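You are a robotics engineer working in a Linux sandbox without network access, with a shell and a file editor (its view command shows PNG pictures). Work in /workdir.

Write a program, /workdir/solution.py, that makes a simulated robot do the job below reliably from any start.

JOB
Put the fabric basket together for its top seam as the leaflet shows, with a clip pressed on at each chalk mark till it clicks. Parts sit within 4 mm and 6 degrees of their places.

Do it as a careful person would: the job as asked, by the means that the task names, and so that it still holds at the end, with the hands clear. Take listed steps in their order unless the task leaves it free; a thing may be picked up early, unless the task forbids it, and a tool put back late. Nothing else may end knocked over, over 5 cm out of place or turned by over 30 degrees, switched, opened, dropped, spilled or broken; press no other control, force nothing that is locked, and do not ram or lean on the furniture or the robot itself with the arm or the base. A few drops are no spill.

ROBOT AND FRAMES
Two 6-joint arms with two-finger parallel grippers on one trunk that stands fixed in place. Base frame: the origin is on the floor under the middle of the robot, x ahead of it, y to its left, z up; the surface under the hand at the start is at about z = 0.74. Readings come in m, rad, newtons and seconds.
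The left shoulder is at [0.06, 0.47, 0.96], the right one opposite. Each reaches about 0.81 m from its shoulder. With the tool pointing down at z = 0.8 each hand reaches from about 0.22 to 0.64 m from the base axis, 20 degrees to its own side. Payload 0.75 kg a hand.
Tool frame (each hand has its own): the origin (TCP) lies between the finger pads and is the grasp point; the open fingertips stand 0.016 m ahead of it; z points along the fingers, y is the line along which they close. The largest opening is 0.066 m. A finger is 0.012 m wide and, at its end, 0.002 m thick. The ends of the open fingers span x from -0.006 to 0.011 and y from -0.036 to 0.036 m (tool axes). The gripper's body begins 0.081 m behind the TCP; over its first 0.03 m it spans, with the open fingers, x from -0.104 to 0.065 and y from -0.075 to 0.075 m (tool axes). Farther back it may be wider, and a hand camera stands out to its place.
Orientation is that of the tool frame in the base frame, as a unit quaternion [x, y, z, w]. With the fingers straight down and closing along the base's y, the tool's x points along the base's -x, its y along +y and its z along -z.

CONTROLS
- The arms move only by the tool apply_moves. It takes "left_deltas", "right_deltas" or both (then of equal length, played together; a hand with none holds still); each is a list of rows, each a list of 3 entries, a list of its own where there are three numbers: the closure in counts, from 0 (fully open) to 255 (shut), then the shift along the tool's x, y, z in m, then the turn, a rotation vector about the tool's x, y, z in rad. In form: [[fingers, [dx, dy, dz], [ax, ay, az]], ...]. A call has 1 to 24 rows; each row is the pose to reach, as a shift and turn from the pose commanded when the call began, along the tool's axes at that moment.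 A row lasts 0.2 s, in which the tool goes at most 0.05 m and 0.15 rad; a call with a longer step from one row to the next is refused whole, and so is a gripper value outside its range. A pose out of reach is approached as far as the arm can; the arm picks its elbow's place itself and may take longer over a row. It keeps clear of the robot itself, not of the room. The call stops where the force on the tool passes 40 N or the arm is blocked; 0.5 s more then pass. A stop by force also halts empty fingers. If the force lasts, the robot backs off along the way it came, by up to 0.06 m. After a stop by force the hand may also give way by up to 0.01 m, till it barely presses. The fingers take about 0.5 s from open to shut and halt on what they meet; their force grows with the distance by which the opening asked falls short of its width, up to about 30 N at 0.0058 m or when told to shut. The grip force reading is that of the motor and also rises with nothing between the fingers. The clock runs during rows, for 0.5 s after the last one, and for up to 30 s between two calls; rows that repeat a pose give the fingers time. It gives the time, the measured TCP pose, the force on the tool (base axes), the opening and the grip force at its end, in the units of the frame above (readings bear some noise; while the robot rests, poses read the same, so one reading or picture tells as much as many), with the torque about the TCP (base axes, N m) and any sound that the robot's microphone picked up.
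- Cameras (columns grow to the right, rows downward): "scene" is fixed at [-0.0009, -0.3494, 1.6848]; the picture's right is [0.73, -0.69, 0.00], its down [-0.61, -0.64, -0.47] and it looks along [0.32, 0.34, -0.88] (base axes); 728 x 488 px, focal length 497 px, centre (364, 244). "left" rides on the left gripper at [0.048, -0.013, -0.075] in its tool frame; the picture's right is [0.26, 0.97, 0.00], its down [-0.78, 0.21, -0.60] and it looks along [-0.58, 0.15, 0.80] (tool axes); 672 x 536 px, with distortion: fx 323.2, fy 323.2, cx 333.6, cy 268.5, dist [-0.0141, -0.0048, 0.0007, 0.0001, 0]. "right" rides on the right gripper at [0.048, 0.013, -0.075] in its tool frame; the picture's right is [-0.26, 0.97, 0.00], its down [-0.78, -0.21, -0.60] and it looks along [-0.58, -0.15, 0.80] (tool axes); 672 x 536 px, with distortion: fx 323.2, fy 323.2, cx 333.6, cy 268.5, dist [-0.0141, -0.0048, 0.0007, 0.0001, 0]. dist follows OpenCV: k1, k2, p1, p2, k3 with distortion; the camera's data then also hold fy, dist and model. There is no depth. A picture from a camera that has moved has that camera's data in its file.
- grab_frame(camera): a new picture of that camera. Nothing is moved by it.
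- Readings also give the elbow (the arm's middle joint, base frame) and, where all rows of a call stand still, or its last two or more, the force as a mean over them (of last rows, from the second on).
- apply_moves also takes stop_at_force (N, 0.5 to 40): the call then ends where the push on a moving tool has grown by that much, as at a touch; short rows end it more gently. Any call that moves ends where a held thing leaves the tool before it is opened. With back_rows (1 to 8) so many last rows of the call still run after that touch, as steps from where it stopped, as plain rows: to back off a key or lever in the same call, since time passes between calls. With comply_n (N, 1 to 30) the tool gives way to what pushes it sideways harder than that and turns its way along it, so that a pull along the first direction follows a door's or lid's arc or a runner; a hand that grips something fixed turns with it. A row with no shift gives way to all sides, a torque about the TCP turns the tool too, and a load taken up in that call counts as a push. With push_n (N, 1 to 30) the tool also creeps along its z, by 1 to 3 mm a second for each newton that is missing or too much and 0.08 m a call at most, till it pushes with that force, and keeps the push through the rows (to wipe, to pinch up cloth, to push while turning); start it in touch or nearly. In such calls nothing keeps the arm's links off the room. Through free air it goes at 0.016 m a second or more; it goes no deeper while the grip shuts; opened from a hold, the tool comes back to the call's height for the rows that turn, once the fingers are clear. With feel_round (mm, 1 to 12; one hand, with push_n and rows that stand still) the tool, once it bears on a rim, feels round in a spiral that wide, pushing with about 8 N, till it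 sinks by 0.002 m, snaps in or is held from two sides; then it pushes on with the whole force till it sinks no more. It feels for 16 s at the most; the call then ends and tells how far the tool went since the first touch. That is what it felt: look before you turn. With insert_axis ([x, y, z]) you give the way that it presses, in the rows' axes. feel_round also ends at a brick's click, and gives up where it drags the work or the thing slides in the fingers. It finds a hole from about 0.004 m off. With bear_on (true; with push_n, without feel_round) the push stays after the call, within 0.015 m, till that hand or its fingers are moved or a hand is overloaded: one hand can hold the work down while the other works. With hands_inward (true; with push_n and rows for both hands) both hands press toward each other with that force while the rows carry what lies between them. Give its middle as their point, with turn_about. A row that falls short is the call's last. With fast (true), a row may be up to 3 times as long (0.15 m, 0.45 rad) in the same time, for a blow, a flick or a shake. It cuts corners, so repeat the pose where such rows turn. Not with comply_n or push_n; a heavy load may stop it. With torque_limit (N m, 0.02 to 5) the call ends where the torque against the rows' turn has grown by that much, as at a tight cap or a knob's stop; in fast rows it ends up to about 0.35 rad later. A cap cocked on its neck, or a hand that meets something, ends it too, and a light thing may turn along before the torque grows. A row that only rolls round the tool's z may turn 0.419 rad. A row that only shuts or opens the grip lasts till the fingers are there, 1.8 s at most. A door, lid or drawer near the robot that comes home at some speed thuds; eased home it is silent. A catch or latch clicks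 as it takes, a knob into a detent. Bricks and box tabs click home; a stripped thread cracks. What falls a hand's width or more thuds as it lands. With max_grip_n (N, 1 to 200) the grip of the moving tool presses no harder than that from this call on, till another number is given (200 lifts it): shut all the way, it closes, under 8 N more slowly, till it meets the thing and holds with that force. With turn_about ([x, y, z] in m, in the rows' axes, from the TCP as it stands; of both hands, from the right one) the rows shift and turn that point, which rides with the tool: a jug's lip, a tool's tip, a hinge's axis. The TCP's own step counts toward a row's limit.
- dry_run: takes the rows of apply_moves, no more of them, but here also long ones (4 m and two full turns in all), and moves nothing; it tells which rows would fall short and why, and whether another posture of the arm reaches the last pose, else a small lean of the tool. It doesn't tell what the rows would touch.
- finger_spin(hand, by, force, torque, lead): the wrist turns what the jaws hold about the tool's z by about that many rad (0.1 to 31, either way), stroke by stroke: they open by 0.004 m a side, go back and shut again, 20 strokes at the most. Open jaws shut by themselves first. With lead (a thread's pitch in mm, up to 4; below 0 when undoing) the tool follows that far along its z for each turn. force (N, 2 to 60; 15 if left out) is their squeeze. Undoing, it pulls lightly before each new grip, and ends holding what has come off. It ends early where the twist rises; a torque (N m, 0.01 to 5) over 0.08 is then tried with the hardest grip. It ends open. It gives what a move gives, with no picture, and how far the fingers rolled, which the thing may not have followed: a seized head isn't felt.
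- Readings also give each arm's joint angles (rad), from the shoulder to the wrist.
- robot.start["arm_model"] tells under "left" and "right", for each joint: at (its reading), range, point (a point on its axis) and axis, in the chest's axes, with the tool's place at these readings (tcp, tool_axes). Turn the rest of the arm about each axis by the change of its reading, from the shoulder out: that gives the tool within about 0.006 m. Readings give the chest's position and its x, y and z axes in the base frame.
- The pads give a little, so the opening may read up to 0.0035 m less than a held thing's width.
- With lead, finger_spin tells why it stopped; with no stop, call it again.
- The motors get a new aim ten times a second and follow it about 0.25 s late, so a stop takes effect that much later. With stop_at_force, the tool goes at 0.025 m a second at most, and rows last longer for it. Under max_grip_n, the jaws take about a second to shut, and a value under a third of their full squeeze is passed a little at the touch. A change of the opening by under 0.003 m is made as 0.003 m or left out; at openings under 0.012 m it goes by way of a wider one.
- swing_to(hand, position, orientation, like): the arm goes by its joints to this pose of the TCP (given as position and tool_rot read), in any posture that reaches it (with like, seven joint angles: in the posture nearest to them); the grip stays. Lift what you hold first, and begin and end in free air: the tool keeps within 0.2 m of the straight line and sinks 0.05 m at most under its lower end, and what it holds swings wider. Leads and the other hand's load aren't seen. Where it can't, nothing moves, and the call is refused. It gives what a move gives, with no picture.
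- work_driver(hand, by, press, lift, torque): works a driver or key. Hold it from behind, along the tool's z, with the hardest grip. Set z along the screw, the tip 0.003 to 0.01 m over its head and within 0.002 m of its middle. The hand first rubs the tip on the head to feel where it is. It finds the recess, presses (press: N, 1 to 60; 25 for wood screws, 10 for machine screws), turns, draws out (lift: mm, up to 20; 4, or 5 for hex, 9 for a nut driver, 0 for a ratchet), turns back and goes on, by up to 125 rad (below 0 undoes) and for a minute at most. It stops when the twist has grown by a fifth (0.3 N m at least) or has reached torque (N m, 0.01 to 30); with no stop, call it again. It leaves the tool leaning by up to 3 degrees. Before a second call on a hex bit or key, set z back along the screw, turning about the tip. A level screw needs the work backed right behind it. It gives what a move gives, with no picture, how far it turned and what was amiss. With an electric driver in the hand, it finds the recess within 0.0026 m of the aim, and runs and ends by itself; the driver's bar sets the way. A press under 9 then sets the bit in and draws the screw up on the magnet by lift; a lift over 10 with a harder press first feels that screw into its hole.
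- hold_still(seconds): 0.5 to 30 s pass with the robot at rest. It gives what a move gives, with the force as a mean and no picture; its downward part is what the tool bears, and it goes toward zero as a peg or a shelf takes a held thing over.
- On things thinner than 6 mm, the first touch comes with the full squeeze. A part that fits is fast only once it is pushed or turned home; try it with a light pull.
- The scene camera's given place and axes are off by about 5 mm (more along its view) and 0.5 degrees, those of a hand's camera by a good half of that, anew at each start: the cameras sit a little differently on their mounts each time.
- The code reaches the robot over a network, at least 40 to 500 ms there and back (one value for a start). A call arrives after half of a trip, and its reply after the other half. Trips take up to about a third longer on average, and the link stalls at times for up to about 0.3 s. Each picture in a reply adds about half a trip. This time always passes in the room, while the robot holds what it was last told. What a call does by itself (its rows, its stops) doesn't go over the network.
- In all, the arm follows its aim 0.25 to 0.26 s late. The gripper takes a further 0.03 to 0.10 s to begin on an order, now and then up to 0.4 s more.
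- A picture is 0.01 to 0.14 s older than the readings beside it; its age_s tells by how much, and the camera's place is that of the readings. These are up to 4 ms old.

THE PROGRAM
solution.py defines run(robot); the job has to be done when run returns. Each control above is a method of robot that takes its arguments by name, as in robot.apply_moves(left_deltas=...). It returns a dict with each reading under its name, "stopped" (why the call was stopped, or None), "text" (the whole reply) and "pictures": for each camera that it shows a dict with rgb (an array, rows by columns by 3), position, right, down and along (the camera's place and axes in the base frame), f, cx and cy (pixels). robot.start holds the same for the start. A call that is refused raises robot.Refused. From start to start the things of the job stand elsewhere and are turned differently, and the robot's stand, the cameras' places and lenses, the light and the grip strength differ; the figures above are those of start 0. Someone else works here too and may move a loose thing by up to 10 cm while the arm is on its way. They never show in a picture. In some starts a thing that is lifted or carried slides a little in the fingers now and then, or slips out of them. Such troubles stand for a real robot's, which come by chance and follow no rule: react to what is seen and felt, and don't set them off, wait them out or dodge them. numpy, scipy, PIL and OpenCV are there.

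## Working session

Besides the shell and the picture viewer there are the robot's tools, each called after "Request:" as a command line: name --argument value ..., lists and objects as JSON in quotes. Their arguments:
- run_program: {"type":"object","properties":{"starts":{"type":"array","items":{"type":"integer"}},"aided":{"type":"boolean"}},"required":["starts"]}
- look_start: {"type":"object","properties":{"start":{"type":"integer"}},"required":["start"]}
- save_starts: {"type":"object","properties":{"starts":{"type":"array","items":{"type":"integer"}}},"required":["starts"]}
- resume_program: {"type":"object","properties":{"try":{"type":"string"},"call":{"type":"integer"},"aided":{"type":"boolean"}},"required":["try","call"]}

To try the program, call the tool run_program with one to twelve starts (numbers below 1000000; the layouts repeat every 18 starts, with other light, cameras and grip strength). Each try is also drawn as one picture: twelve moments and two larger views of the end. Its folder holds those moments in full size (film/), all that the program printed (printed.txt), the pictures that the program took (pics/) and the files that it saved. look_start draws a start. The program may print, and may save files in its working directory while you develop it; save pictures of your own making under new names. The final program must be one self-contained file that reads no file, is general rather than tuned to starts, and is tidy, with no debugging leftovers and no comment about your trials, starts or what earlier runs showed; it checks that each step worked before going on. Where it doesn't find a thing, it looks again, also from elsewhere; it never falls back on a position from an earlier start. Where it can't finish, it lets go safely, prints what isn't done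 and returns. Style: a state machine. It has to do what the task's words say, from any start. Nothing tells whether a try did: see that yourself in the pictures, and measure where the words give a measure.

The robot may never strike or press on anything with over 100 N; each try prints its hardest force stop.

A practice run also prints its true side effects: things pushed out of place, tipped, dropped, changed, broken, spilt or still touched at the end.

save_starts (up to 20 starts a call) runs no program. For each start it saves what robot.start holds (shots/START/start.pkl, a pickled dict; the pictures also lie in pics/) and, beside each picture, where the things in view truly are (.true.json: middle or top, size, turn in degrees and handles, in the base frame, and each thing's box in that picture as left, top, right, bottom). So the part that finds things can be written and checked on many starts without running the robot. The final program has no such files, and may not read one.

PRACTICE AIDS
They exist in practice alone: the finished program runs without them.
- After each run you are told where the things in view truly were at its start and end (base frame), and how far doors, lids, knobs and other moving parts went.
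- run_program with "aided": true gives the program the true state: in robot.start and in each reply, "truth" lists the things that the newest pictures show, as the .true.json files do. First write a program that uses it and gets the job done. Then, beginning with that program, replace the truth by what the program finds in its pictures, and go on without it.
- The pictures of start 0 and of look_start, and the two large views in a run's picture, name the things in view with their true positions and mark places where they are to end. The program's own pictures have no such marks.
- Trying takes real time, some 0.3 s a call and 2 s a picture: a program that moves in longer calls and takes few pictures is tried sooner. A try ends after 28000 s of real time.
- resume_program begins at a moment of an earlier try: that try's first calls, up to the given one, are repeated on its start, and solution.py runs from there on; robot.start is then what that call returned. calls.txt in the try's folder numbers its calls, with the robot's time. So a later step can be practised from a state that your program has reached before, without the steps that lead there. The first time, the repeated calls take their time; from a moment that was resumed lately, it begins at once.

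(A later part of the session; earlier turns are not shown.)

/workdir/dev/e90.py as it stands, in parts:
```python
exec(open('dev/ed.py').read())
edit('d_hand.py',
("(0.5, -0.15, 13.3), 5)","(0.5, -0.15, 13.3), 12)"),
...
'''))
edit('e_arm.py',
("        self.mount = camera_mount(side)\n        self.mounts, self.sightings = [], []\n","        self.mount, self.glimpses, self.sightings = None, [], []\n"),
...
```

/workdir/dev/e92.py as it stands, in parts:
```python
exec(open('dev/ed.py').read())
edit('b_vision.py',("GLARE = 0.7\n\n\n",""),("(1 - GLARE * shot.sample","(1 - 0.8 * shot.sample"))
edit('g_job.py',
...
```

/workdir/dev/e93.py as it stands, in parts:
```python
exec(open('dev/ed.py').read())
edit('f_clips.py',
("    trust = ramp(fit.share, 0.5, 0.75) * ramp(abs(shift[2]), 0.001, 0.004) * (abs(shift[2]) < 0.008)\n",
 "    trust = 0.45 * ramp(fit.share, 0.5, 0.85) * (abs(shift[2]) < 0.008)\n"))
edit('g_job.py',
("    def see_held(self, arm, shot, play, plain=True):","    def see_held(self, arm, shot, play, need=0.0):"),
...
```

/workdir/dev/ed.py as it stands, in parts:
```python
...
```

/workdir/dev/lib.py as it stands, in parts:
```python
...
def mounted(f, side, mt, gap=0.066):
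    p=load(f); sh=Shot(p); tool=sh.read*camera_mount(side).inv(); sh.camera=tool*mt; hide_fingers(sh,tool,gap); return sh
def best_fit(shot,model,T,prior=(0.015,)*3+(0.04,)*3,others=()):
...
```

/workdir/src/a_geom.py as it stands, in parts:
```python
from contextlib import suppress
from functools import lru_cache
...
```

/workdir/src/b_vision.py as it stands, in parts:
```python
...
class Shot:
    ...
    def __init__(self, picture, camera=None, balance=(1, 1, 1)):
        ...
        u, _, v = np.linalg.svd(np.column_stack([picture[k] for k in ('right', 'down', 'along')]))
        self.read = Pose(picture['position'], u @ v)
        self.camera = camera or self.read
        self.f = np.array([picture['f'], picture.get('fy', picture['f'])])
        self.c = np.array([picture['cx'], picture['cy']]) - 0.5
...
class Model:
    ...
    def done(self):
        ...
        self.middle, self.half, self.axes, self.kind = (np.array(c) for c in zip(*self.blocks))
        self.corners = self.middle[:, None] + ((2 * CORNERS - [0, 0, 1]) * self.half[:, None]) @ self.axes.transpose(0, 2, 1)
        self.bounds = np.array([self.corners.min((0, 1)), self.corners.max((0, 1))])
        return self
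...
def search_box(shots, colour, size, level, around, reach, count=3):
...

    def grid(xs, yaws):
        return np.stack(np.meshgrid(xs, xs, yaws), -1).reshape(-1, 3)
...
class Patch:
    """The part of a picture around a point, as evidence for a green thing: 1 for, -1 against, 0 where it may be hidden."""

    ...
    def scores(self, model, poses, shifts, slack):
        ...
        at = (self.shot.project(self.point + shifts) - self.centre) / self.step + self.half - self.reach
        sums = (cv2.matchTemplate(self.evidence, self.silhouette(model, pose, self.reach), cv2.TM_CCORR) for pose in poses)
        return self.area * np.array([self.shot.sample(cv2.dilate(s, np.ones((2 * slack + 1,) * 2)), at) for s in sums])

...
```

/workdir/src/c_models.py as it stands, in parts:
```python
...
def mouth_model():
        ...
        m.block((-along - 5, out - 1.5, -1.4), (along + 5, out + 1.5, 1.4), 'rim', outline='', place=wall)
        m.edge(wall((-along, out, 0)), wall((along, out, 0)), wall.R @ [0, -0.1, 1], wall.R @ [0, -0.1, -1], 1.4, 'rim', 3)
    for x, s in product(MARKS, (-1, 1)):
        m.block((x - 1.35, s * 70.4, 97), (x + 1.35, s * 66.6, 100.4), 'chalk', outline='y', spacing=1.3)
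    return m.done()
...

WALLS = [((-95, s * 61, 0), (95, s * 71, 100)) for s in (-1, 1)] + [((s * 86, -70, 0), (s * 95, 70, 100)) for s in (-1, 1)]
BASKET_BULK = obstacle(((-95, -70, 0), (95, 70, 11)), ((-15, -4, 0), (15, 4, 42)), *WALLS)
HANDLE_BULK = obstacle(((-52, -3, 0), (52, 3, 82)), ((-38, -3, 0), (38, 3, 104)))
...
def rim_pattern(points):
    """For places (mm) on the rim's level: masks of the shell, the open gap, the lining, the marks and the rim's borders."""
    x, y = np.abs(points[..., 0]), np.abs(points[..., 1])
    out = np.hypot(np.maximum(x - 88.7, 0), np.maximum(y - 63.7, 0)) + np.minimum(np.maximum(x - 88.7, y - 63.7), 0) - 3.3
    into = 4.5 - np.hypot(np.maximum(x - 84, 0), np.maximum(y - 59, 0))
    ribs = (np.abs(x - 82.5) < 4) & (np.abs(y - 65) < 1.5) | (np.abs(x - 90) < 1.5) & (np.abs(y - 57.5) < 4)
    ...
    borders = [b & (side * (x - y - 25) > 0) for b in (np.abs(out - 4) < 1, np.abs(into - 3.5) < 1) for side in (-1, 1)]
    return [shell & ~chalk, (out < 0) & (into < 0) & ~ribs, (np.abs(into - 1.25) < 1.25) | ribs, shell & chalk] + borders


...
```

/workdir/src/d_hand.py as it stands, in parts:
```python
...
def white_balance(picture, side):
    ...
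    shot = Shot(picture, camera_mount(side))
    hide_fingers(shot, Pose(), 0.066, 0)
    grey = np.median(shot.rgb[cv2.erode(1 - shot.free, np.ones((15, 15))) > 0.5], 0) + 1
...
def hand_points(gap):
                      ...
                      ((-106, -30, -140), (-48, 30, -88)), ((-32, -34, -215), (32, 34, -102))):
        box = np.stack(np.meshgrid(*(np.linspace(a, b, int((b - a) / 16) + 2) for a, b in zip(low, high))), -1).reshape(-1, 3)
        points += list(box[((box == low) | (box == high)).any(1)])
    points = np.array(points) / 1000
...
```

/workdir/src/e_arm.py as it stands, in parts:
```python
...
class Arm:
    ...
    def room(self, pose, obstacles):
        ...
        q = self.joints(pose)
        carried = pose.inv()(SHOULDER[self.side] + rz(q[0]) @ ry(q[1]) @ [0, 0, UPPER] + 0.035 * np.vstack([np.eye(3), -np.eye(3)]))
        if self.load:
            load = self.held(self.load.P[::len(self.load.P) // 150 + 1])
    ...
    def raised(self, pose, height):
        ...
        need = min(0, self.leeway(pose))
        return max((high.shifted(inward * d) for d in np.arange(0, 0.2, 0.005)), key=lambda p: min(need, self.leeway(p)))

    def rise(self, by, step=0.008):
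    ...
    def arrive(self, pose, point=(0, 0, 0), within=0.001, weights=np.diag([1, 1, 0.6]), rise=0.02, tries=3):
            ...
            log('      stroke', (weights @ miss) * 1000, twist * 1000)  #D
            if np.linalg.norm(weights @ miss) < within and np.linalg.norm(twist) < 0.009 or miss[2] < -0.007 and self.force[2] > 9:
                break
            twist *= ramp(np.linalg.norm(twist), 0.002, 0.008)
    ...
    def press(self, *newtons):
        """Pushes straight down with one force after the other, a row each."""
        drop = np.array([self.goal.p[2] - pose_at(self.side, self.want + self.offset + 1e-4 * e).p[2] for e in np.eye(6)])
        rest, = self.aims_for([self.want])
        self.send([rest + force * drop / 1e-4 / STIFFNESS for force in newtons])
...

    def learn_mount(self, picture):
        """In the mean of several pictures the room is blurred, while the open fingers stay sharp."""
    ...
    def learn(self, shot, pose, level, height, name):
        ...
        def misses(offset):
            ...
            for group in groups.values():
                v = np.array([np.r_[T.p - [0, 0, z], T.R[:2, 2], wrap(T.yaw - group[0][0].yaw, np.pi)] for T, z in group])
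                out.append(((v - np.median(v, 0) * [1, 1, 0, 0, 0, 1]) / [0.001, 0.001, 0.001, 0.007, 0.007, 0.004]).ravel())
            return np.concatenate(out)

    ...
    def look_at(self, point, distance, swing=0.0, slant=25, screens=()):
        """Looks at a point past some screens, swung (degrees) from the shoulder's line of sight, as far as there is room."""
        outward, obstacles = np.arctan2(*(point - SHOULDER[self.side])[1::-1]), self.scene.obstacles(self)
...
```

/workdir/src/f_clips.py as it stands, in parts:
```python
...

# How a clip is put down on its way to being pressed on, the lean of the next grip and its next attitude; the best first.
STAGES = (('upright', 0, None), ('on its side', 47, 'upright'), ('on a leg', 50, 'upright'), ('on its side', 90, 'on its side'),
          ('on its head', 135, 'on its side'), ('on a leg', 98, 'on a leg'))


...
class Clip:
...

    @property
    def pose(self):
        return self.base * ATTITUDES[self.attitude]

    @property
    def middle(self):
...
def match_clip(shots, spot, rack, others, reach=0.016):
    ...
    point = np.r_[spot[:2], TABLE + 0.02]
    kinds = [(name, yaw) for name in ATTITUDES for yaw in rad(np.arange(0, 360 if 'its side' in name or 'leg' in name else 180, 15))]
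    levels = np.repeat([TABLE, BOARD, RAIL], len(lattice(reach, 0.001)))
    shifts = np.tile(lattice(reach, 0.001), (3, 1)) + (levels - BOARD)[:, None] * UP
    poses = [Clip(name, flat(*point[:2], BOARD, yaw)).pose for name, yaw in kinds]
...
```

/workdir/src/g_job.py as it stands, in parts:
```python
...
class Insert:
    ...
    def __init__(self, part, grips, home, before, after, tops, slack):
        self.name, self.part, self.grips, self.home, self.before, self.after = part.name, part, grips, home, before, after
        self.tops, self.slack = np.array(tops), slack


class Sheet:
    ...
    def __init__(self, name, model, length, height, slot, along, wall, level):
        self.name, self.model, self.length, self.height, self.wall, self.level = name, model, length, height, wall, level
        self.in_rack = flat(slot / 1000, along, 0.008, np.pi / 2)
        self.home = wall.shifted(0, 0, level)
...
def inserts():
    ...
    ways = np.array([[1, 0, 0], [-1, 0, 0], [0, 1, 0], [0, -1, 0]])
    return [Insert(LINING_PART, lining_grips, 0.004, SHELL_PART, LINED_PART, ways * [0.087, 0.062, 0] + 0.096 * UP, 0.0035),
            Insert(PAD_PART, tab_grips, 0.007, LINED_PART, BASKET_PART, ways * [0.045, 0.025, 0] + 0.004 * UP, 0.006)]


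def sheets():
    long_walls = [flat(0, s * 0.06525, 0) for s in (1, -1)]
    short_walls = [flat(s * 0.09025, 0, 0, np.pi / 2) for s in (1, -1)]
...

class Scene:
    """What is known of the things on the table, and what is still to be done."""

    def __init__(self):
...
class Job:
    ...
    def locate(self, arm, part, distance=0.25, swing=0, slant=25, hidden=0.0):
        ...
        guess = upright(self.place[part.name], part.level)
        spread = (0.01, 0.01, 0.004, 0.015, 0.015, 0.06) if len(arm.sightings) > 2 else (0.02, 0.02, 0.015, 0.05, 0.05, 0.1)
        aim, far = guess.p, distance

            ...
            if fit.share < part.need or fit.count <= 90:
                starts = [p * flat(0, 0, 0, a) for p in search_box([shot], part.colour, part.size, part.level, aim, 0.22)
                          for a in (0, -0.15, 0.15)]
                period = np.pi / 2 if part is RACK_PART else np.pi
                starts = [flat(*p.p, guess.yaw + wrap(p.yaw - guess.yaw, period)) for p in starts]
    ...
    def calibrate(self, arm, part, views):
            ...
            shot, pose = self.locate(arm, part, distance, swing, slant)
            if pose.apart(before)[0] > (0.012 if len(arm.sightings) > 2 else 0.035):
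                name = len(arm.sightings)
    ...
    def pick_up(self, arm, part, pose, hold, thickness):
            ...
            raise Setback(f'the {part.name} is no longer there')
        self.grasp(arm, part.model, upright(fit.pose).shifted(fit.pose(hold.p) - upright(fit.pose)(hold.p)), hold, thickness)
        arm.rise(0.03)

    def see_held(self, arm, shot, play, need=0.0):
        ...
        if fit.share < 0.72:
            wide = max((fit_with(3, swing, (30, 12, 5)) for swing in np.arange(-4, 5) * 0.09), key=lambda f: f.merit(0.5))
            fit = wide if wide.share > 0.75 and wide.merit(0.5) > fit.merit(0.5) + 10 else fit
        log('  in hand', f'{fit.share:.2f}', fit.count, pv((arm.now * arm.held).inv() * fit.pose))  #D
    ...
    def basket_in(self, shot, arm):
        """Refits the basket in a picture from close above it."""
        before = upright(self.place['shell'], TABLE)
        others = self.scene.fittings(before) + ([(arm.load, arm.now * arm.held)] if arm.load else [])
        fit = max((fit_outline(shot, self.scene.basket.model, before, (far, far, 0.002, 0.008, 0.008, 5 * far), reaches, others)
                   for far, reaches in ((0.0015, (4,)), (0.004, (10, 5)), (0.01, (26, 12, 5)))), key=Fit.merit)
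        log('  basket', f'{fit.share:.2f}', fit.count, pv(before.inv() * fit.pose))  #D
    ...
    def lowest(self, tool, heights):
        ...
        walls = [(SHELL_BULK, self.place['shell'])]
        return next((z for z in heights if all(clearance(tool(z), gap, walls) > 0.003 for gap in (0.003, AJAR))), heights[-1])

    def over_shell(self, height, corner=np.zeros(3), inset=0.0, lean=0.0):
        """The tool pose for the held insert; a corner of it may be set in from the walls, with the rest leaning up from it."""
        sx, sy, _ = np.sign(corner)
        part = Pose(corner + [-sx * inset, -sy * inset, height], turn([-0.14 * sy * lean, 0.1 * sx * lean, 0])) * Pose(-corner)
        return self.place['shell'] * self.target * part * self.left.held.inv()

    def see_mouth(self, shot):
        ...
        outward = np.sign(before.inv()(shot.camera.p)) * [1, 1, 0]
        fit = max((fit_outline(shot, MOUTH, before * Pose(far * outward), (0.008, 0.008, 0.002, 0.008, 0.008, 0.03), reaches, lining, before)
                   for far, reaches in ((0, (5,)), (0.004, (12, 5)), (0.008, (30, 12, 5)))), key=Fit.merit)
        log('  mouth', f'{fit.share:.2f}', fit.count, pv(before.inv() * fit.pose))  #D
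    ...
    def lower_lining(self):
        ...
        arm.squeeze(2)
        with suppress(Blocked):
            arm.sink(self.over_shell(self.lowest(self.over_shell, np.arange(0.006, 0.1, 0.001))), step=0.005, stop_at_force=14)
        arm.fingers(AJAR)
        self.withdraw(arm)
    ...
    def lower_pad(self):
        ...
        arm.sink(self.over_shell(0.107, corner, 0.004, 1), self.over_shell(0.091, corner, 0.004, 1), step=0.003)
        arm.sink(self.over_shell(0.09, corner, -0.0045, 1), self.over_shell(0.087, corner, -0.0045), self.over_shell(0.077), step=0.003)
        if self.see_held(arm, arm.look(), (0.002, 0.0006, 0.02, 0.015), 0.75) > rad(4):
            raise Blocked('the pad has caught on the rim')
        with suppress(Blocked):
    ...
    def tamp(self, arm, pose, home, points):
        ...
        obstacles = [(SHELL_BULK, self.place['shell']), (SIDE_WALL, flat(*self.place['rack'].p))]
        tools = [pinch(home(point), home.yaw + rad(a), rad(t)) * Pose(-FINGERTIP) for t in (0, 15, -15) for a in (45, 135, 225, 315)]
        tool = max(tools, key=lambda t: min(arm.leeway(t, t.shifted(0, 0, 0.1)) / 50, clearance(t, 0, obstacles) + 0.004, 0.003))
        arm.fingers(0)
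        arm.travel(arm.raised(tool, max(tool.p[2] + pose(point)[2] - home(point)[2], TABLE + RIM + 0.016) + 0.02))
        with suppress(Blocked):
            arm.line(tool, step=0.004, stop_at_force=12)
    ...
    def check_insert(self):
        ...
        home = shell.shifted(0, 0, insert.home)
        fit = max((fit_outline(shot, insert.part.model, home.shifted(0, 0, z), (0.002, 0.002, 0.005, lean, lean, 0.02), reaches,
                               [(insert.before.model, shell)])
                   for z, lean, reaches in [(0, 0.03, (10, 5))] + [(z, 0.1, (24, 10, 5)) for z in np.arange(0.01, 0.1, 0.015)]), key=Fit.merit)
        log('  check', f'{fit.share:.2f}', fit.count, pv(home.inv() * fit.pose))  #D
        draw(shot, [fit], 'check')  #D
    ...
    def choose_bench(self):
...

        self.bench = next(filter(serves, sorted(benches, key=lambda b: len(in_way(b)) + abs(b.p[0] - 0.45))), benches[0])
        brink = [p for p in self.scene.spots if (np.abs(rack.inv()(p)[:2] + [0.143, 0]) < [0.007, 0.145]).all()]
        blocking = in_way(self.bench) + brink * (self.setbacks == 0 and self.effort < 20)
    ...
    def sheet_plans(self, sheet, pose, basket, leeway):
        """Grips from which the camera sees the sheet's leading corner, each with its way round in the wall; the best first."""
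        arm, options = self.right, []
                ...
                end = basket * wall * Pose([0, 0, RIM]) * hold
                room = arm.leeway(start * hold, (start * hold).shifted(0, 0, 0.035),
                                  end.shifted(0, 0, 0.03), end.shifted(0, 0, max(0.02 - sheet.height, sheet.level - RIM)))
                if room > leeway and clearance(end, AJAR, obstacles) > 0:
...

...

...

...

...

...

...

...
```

```bash
cd /workdir && cat > dev/e94.py <<'EOF'
exec(open('dev/ed.py').read())
edit('a_geom.py', ('from contextlib import suppress', '''"""Puts the fabric basket together for its top seam, as the leaflet shows.

The left hand sets the lining and then the base pad into the shell. The right hand stands the basket beside the rack,
slides the long stiffeners, the short stiffeners and the handles into the gap between shell and lining, and presses
a clip on at each chalk mark till it clicks.

Things are found by fitting their models to the pictures of the hand cameras. The job is a state machine (class Job):
each state checks its result, and a setback leads through `recover` to a new try, at last to `give_up`.
"""
from contextlib import suppress'''))
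edit('b_vision.py',
("""        self.read = Pose(picture['position'], u @ v)
        self.camera = camera or self.read
""", """        self.camera = camera or Pose(picture['position'], u @ v)
"""),
("""        self.corners = self.middle[:, None] + ((2 * CORNERS - [0, 0, 1]) * self.half[:, None]) @ self.axes.transpose(0, 2, 1)
""", """        spans = (2 * CORNERS - [0, 0, 1]) * self.half[:, None]
        self.corners = self.middle[:, None] + spans @ self.axes.transpose(0, 2, 1)
"""),
('"""The part of a picture around a point, as evidence for a green thing: 1 for, -1 against, 0 where it may be hidden."""',
 '"""A picture around a point, as evidence for a green thing: 1 for, -1 against, 0 where it may be hidden."""'),
("""        sums = (cv2.matchTemplate(self.evidence, self.silhouette(model, pose, self.reach), cv2.TM_CCORR) for pose in poses)
""", """        masks = (self.silhouette(model, pose, self.reach) for pose in poses)
        sums = (cv2.matchTemplate(self.evidence, mask, cv2.TM_CCORR) for mask in masks)
"""),
("""        return now, np.stack([((shot.project(pose(P + 1e-5 * d)) - now) * normal).sum(1) / 1e-5 for d in ways], 1), \\
            np.r_[off.p, turn_of(off.R)]
""", """        J = np.stack([((shot.project(pose(P + 1e-5 * d)) - now) * normal).sum(1) / 1e-5 for d in ways], 1)
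        return now, J, np.r_[off.p, turn_of(off.R)]
"""))
edit('c_models.py',
("""        m.edge(wall((-along, out, 0)), wall((along, out, 0)), wall.R @ [0, -0.1, 1], wall.R @ [0, -0.1, -1], 1.4, 'rim', 3)
""", """        m.edge(wall((-along, out, 0)), wall((along, out, 0)),
               wall.R @ [0, -0.1, 1], wall.R @ [0, -0.1, -1], 1.4, 'rim', 3)
"""),
("""WALLS = [((-95, s * 61, 0), (95, s * 71, 100)) for s in (-1, 1)] + [((s * 86, -70, 0), (s * 95, 70, 100)) for s in (-1, 1)]
""", """WALLS = ([((-95, s * 61, 0), (95, s * 71, 100)) for s in (-1, 1)]
         + [((s * 86, -70, 0), (s * 95, 70, 100)) for s in (-1, 1)])
"""),
('''"""For places (mm) on the rim's level: masks of the shell, the open gap, the lining, the marks and the rim's borders."""''',
 '''"""For places (mm) on the rim's level: masks of the shell, the open gap, the lining, the marks and the borders."""'''),
("""    out = np.hypot(np.maximum(x - 88.7, 0), np.maximum(y - 63.7, 0)) + np.minimum(np.maximum(x - 88.7, y - 63.7), 0) - 3.3
""", """    u, v = x - 88.7, y - 63.7
    out = np.hypot(np.maximum(u, 0), np.maximum(v, 0)) + np.minimum(np.maximum(u, v), 0) - 3.3
"""),
("""    return [shell & ~chalk, (out < 0) & (into < 0) & ~ribs, (np.abs(into - 1.25) < 1.25) | ribs, shell & chalk] + borders
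""", """    gap, lining = (out < 0) & (into < 0) & ~ribs, (np.abs(into - 1.25) < 1.25) | ribs
    return [shell & ~chalk, gap, lining, shell & chalk] + borders
"""))
edit('d_hand.py',
("""        box = np.stack(np.meshgrid(*(np.linspace(a, b, int((b - a) / 16) + 2) for a, b in zip(low, high))), -1).reshape(-1, 3)
""", """        ticks = (np.linspace(a, b, int((b - a) / 16) + 2) for a, b in zip(low, high))
        box = np.stack(np.meshgrid(*ticks), -1).reshape(-1, 3)
"""),
("hide_fingers(shot, Pose(), 0.066, 0)", "hide_fingers(shot, Pose(), OPEN, 0)"))
edit('e_arm.py',
("""        carried = pose.inv()(SHOULDER[self.side] + rz(q[0]) @ ry(q[1]) @ [0, 0, UPPER] + 0.035 * np.vstack([np.eye(3), -np.eye(3)]))
""", """        elbow = SHOULDER[self.side] + rz(q[0]) @ ry(q[1]) @ [0, 0, UPPER]
        carried = pose.inv()(elbow + 0.035 * np.vstack([np.eye(3), -np.eye(3)]))
"""),
("""        return max((high.shifted(inward * d) for d in np.arange(0, 0.2, 0.005)), key=lambda p: min(need, self.leeway(p)))
""", """        options = (high.shifted(inward * d) for d in np.arange(0, 0.2, 0.005))
        return max(options, key=lambda p: min(need, self.leeway(p)))
"""),
("""            if np.linalg.norm(weights @ miss) < within and np.linalg.norm(twist) < 0.009 or miss[2] < -0.007 and self.force[2] > 9:
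""", """            there = np.linalg.norm(weights @ miss) < within and np.linalg.norm(twist) < 0.009
            if there or (miss[2] < -0.007 and self.force[2] > 9):
"""),
("""        drop = np.array([self.goal.p[2] - pose_at(self.side, self.want + self.offset + 1e-4 * e).p[2] for e in np.eye(6)])
""", """        q = self.want + self.offset
        drop = np.array([self.goal.p[2] - pose_at(self.side, q + 1e-4 * e).p[2] for e in np.eye(6)])
"""),
("""                v = np.array([np.r_[T.p - [0, 0, z], T.R[:2, 2], wrap(T.yaw - group[0][0].yaw, np.pi)] for T, z in group])
                out.append(((v - np.median(v, 0) * [1, 1, 0, 0, 0, 1]) / [0.001, 0.001, 0.001, 0.007, 0.007, 0.004]).ravel())
""", """                yaw = group[0][0].yaw
                v = np.array([np.r_[T.p - [0, 0, z], T.R[:2, 2], wrap(T.yaw - yaw, np.pi)] for T, z in group])
                v -= np.median(v, 0) * [1, 1, 0, 0, 0, 1]
                out.append((v / [0.001, 0.001, 0.001, 0.007, 0.007, 0.004]).ravel())
"""),
('''"""Looks at a point past some screens, swung (degrees) from the shoulder's line of sight, as far as there is room."""''',
 '''"""Looks at a point past some screens, swung (degrees) from the shoulder's line of sight if there is room."""'''))
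edit('f_clips.py',
("""# How a clip is put down on its way to being pressed on, the lean of the next grip and its next attitude; the best first.
STAGES = (('upright', 0, None), ('on its side', 47, 'upright'), ('on a leg', 50, 'upright'), ('on its side', 90, 'on its side'),
          ('on its head', 135, 'on its side'), ('on a leg', 98, 'on a leg'))
""", """# How a clip is put down on its way to being pressed on, the lean of the next grip and its next attitude; best first.
STAGES = (('upright', 0, None), ('on its side', 47, 'upright'), ('on a leg', 50, 'upright'),
          ('on its side', 90, 'on its side'), ('on its head', 135, 'on its side'), ('on a leg', 98, 'on a leg'))
"""),
("""    kinds = [(name, yaw) for name in ATTITUDES for yaw in rad(np.arange(0, 360 if 'its side' in name or 'leg' in name else 180, 15))]
""", """    kinds = [(name, yaw) for name in ATTITUDES
             for yaw in rad(np.arange(0, 360 if name in ('on its side', 'on a leg') else 180, 15))]
"""))
edit('g_job.py',
("""        self.name, self.part, self.grips, self.home, self.before, self.after = part.name, part, grips, home, before, after
        self.tops, self.slack = np.array(tops), slack
""", """        self.name, self.part, self.grips, self.home = part.name, part, grips, home
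        self.before, self.after, self.tops, self.slack = before, after, np.array(tops), slack
"""),
("""        self.name, self.model, self.length, self.height, self.wall, self.level = name, model, length, height, wall, level
""", """        self.name, self.model, self.length, self.height = name, model, length, height
        self.wall, self.level = wall, level
"""),
("""    return [Insert(LINING_PART, lining_grips, 0.004, SHELL_PART, LINED_PART, ways * [0.087, 0.062, 0] + 0.096 * UP, 0.0035),
            Insert(PAD_PART, tab_grips, 0.007, LINED_PART, BASKET_PART, ways * [0.045, 0.025, 0] + 0.004 * UP, 0.006)]
""", """    lining_tops, pad_tops = ways * [0.087, 0.062, 0] + 0.096 * UP, ways * [0.045, 0.025, 0] + 0.004 * UP
    return [Insert(LINING_PART, lining_grips, 0.004, SHELL_PART, LINED_PART, lining_tops, 0.0035),
            Insert(PAD_PART, tab_grips, 0.007, LINED_PART, BASKET_PART, pad_tops, 0.006)]
"""),
(("    long_walls = [flat(0, s * 0.06525", "\n\nclass Scene"), """    sides = [flat(0, s * 0.06525, 0) for s in (1, -1)]
    ends = [flat(s * 0.09025, 0, 0, np.pi / 2) for s in (1, -1)]
    return ([Sheet('long stiffener', LONG_CARD, 0.154, 0.092, x, 0.062, w, 0.004) for x, w in zip(SLOTS[1:], sides)]
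            + [Sheet('short stiffener', SHORT_CARD, 0.104, 0.058, x, -0.09, w, 0.004) for x, w in zip(SLOTS[1:], ends)]
            + [Sheet('handle', HANDLE, 0.104, 0.104, SLOTS[0], y, w, 0.062) for y, w in zip((-0.072, 0.072), ends)])
"""),
("""        spread = (0.01, 0.01, 0.004, 0.015, 0.015, 0.06) if len(arm.sightings) > 2 else (0.02, 0.02, 0.015, 0.05, 0.05, 0.1)
""", """        spread = (0.01, 0.01, 0.004, 0.015, 0.015, 0.06) if arm.calibrated else (0.02, 0.02, 0.015, 0.05, 0.05, 0.1)
"""),
("(0.012 if len(arm.sightings) > 2 else 0.035)", "(0.012 if arm.calibrated else 0.035)"),
("""                starts = [p * flat(0, 0, 0, a) for p in search_box([shot], part.colour, part.size, part.level, aim, 0.22)
                          for a in (0, -0.15, 0.15)]
""", """                boxes = search_box([shot], part.colour, part.size, part.level, aim, 0.22)
                starts = [p * flat(0, 0, 0, a) for p in boxes for a in (0, -0.15, 0.15)]
"""),
("""        self.grasp(arm, part.model, upright(fit.pose).shifted(fit.pose(hold.p) - upright(fit.pose)(hold.p)), hold, thickness)
""", """        pose = upright(fit.pose)
        self.grasp(arm, part.model, pose.shifted(fit.pose(hold.p) - pose(hold.p)), hold, thickness)
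"""),
("""            wide = max((fit_with(3, swing, (30, 12, 5)) for swing in np.arange(-4, 5) * 0.09), key=lambda f: f.merit(0.5))
""", """            wide = max((fit_with(3, a, (30, 12, 5)) for a in np.arange(-4, 5) * 0.09), key=lambda f: f.merit(0.5))
"""),
("""        before = upright(self.place['shell'], TABLE)
        others = self.scene.fittings(before) + ([(arm.load, arm.now * arm.held)] if arm.load else [])
        fit = max((fit_outline(shot, self.scene.basket.model, before, (far, far, 0.002, 0.008, 0.008, 5 * far), reaches, others)
""", """        model, before = self.scene.basket.model, upright(self.place['shell'], TABLE)
        others = self.scene.fittings(before) + ([(arm.load, arm.now * arm.held)] if arm.load else [])
        fit = max((fit_outline(shot, model, before, (far, far, 0.002, 0.008, 0.008, 5 * far), reaches, others)
"""),
("""        return next((z for z in heights if all(clearance(tool(z), gap, walls) > 0.003 for gap in (0.003, AJAR))), heights[-1])
""", """        clear = (z for z in heights if all(clearance(tool(z), gap, walls) > 0.003 for gap in (0.003, AJAR)))
        return next(clear, heights[-1])
"""),
('''"""The tool pose for the held insert; a corner of it may be set in from the walls, with the rest leaning up from it."""''',
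 '''"""The tool pose for the held insert; a corner of it may be set in from the walls, with the rest leaning up."""'''),
("""        part = Pose(corner + [-sx * inset, -sy * inset, height], turn([-0.14 * sy * lean, 0.1 * sx * lean, 0])) * Pose(-corner)
""", """        leaning = turn([-0.14 * sy * lean, 0.1 * sx * lean, 0])
        part = Pose(corner + [-sx * inset, -sy * inset, height], leaning) * Pose(-corner)
"""),
("""        fit = max((fit_outline(shot, MOUTH, before * Pose(far * outward), (0.008, 0.008, 0.002, 0.008, 0.008, 0.03), reaches, lining, before)
""", """        spread = (0.008, 0.008, 0.002, 0.008, 0.008, 0.03)
        fit = max((fit_outline(shot, MOUTH, before * Pose(far * outward), spread, reaches, lining, before)
"""),
("""        with suppress(Blocked):
            arm.sink(self.over_shell(self.lowest(self.over_shell, np.arange(0.006, 0.1, 0.001))), step=0.005, stop_at_force=14)
""", """        height = self.lowest(self.over_shell, np.arange(0.006, 0.1, 0.001))
        with suppress(Blocked):
            arm.sink(self.over_shell(height), step=0.005, stop_at_force=14)
"""),
("""        arm.sink(self.over_shell(0.09, corner, -0.0045, 1), self.over_shell(0.087, corner, -0.0045), self.over_shell(0.077), step=0.003)
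""", """        arm.sink(self.over_shell(0.09, corner, -0.0045, 1), self.over_shell(0.087, corner, -0.0045),
                 self.over_shell(0.077), step=0.003)
"""),
("""        with suppress(Blocked):
            arm.sink(self.over_shell(self.lowest(self.over_shell, np.arange(0.009, 0.1, 0.001))), step=0.005, stop_at_force=14)
""", """        height = self.lowest(self.over_shell, np.arange(0.009, 0.1, 0.001))
        with suppress(Blocked):
            arm.sink(self.over_shell(height), step=0.005, stop_at_force=14)
"""),
("""        tools = [pinch(home(point), home.yaw + rad(a), rad(t)) * Pose(-FINGERTIP) for t in (0, 15, -15) for a in (45, 135, 225, 315)]
        tool = max(tools, key=lambda t: min(arm.leeway(t, t.shifted(0, 0, 0.1)) / 50, clearance(t, 0, obstacles) + 0.004, 0.003))
""", """        tools = [pinch(home(point), home.yaw + rad(a), rad(t)) * Pose(-FINGERTIP)
                 for t in (0, 15, -15) for a in (45, 135, 225, 315)]
        tool = max(tools, key=lambda t: min(arm.leeway(t, t.shifted(0, 0, 0.1)) / 50,
                                            clearance(t, 0, obstacles) + 0.004, 0.003))
"""),
(("        fit = max((fit_outline(shot, insert.part.model, home.shifted", "        log('  check'"), """        starts = [(0, 0.03, (10, 5))] + [(z, 0.1, (24, 10, 5)) for z in np.arange(0.01, 0.1, 0.015)]
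        fit = max((fit_outline(shot, insert.part.model, home.shifted(0, 0, z), (0.002, 0.002, 0.005, lean, lean, 0.02),
                               reaches, [(insert.before.model, shell)]) for z, lean, reaches in starts), key=Fit.merit)
"""),
("""        self.bench = next(filter(serves, sorted(benches, key=lambda b: len(in_way(b)) + abs(b.p[0] - 0.45))), benches[0])
""", """        liked = sorted(benches, key=lambda b: len(in_way(b)) + abs(b.p[0] - 0.45))
        self.bench = next(filter(serves, liked), benches[0])
"""),
('''"""Grips from which the camera sees the sheet's leading corner, each with its way round in the wall; the best first."""''',
 '''"""Grips from which the camera sees the sheet's leading corner, with its way round in the wall; best first."""'''),
("""                room = arm.leeway(start * hold, (start * hold).shifted(0, 0, 0.035),
                                  end.shifted(0, 0, 0.03), end.shifted(0, 0, max(0.02 - sheet.height, sheet.level - RIM)))
""", """                room = arm.leeway(start * hold, (start * hold).shifted(0, 0, 0.035), end.shifted(0, 0, 0.03),
                                  end.shifted(0, 0, max(0.02 - sheet.height, sheet.level - RIM)))
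"""),
("""        shot = arm.look_at((self.place['rack'] * sheet.in_rack)([0, 0, 0.6 * sheet.height]), 0.23, 20 * (self.setbacks % 3), 35)
        rack = fit_outline(shot, RACK, self.place['rack'], (0.004, 0.004, 0.002, 0.006, 0.006, 0.02), (12, 5), self.scene.waiting())
""", """        middle = (self.place['rack'] * sheet.in_rack)([0, 0, 0.6 * sheet.height])
        shot = arm.look_at(middle, 0.23, 20 * (self.setbacks % 3), 35)
        rack = fit_outline(shot, RACK, self.place['rack'], (0.004, 0.004, 0.002, 0.006, 0.006, 0.02), (12, 5),
                           self.scene.waiting())
"""),
("""        tools = (corner * Pose(R=ry(tilt + more)) * sheet.corner.inv() * arm.held.inv() for more in np.arange(0, 0.25, 0.01))
""", """        tools = (corner * Pose(R=ry(tilt + more)) * sheet.corner.inv() * arm.held.inv()
                 for more in np.arange(0, 0.25, 0.01))
"""),
("""        if not threaded or self.see_held(arm, shot, SHEET_PLAY, 0.75 * (sheet.model is HANDLE)) > rad(2) or self.off_gap() > 0.003:
""", """        need = 0.75 if sheet.model is HANDLE else 0
        if not threaded or self.see_held(arm, shot, SHEET_PLAY, need) > rad(2) or self.off_gap() > 0.003:
"""),
("""            fit = max((fit_outline(shot, HANDLE, home.shifted(0, 0, z), (0.002, 0.0005, 0.004, 0.03, 0.05, 0.005), (14, 6),
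                                   [(BASKET, basket)], pivot=(0, 0, 0.03)) for z in (0, 0.009, 0.018)), key=Fit.merit)
""", """            spread = (0.002, 0.0005, 0.004, 0.03, 0.05, 0.005)
            fit = max((fit_outline(shot, HANDLE, home.shifted(0, 0, z), spread, (14, 6), [(BASKET, basket)],
                                   pivot=(0, 0, 0.03)) for z in (0, 0.009, 0.018)), key=Fit.merit)
"""),
("""        fast = np.array([pose(CLIP_MIDDLE) for model, pose in scene.fittings(self.place['shell']) if model is CLIP] + [[0, 0, 0]])
""", """        fast = np.array([pose(CLIP_MIDDLE) for model, pose in scene.fittings(self.place['shell']) if model is CLIP])
"""),
("""            on_rim = np.linalg.norm(np.cross(fast - shot.camera.p, unit(spot - shot.camera.p)), axis=1).min() < 0.022
            if -0.25 < x < 0.17 and -0.43 < y < 0.4 and not on_rim and shot.sample(shot.free, shot.project(spot[None]))[0]:
                if all(np.linalg.norm(spot - p) > 0.018 for p in scene.spots):
                    scene.spots.append(spot)
""", """            on_rim = any(np.linalg.norm(np.cross(p - shot.camera.p, unit(spot - shot.camera.p))) < 0.022 for p in fast)
            known = any(np.linalg.norm(spot - p) <= 0.018 for p in scene.spots)
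            in_view = shot.sample(shot.free, shot.project(spot[None]))[0]
            if -0.25 < x < 0.17 and -0.43 < y < 0.4 and in_view and not on_rim and not known:
                scene.spots.append(spot)
"""),
('''"""The pose, set off or leant to a side if need be, from which the fingers can close on a clip; none without room."""''',
 '''"""The pose, set off or leant aside if need be, in which the fingers can close on a clip; none without room."""'''),
("""        return next((way for way in ways if clearance(way, AJAR, obstacles) > spare and self.right.leeway(way) > 0), None)
""", """        return next((w for w in ways if clearance(w, AJAR, obstacles) > spare and self.right.leeway(w) > 0), None)
"""),
("""        merits = [min(self.right.leeway(tool, tool.shifted(0, 0, 0.045)) / 10, clearance(tool, AJAR, obstacles) - spare) for tool in tools]
""", """        merits = [min(self.right.leeway(tool, tool.shifted(0, 0, 0.045)) / 10, clearance(tool, AJAR, obstacles) - spare)
                  for tool in tools]
"""),
(("        table = [(x, y, 0) for x in np.arange(-0.15", "\n    def rest_finder"), """        table = product(np.arange(-0.15, 0.06, 0.025), (0.19, 0.22, 0.25, -0.185, -0.22, -0.26, -0.3), [0])
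        lanes = [(x, y, z) for x, z in ((-0.18, 0), (-0.078, 0.008), (-0.02, 0.008))
                 for y in np.arange(-0.1, 0.13, 0.02)]

        def free(p):
            return (all(np.linalg.norm((p - q)[:2]) > 0.04 for q in self.scene.spots if q is not near)
                    and all((np.abs(b.inv()(p)[:2]) > [0.18, 0.11]).any() for b in (basket, self.bench)))

        def cost(p):
            return np.linalg.norm((p - near)[:2]) + 20 * (p[2] - TABLE) + 3 * max(0, rack.p[0] - 0.12 - p[0])

        return sorted(filter(free, rack(list(table) + lanes)), key=cost)
"""),
("""            return [(pose, pose * grip) for pose, grip in product(poses, onward_grips(stage)) if leeway(pose * grip) > 0.1]
""", """            pairs = [(pose, pose * grip) for pose, grip in product(poses, onward_grips(stage))]
            return [(pose, onward) for pose, onward in pairs if leeway(onward) > 0.1]
"""),
("""        target = next(filter(None, (rest_for(self.planned, stage) for stage in range(len(STAGES)))), self.source * arm.held)
""", """        rests = (rest_for(self.planned, stage) for stage in range(len(STAGES)))
        target = next(filter(None, rests), self.source * arm.held)
"""),
("""            if (np.abs(miss.p - [0, 0, 0.023]) < slack * np.array([0.0013, 0.001, 0.003])).all() and miss.apart(Pose())[1] < 0.04:
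""", """            centred = (np.abs(miss.p - [0, 0, 0.023]) < slack * np.array([0.0013, 0.001, 0.003])).all()
            if centred and miss.apart(Pose())[1] < 0.04:
"""),
(("LOST = {'put_insert'", "NEEDS_BASKET = ("), """LOST = {'put_insert': 'take_insert', 'lower_lining': 'check_insert', 'lower_pad': 'check_insert',
        'put_basket': 'take_basket', 'put_sheet': 'take_sheet', 'lower_sheet': 'check_sheet',
        'rest_clip': 'take_clip', 'press_clip': 'take_clip'}
"""),
("AGAIN = {'lower_lining'", "# After a setback: the state to go back to with the part still in the hand, and the one if it has been lost.\nAGAIN = {'lower_lining'"),
("        fast = np.array([pose(CLIP_MIDDLE) for model, pose in scene.fittings(self.place['shell']) if model is CLIP])\n",
 "        fast = [pose(CLIP_MIDDLE) for model, pose in scene.fittings(self.place['shell']) if model is CLIP]\n"),
)
edit('e_arm.py', ("""    def learn_mount(self, picture):""", """    @property
    def calibrated(self):
        return len(self.sightings) > 2

    def learn_mount(self, picture):"""))
EOF
python3 dev/e94.py && sed -i 's/sh\.read\*/sh.camera*/' dev/lib.py && python3 dev/mk.py final && python3 dev/names.py; awk 'length>120' solution.py; python3 dev/mk.py && python3 dev/names.py; python3 -c "
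import time;t=time.time();exec(open('solution.py').read());print(time.time()-t)"; grep -n "search_box" src/*.py
```

```text
2119 lines
unused run
unused __mul__
unused __call__
2247 lines
attr? shot __dict__ 2205
unused run
unused __mul__
unused __call__
unused __getattr__
1.2264213562011719
src/b_vision.py:325:def search_box(shots, colour, size, level, around, reach, count=3):
src/g_job.py:154:                boxes = search_box([shot], part.colour, part.size, part.level, aim, 0.22)
```

```bash
cd /workdir && cat > dev/e95.py <<'EOF'
exec(open('dev/ed.py').read())
edit('b_vision.py',
(("def search_box(shots, colour", "    def grid(xs, yaws)"), '''def search_box(shot, colour, size, level, around, reach=0.22, count=3):
    """The likeliest places of an upright box of some colour, within reach of a point."""
    size, halo = np.array(size), np.array([0.04, 0.04, 0.03])
    images = [cv2.resize(m, None, fx=0.25, fy=0.25, interpolation=cv2.INTER_AREA)
              for m in (shot.colour(colour) * shot.free, shot.free)]

    def merit(places):
        inside, area = box_sums(shot, images, size, places, level)
        wide, = box_sums(shot, images[:1], size + halo, places, level - 0.015)
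        return inside - 0.4 * area - 0.5 * (wide - inside)

'''))
edit('g_job.py', ("search_box([shot], part.colour, part.size, part.level, aim, 0.22)", "search_box(shot, part.colour, part.size, part.level, aim)"))
EOF
python3 dev/e95.py && python3 dev/mk.py && python3 dev/names.py; python3 -c "print([s%18 for s in (3006,3025,3044,3063,3085,3104,3123,3142,3161,3181,3202,3221)])"
```

```text
2244 lines
attr? shot __dict__ 2202
unused run
unused __mul__
unused __call__
unused __getattr__
[0, 1, 2, 3, 7, 8, 9, 10, 11, 13, 16, 17]
```

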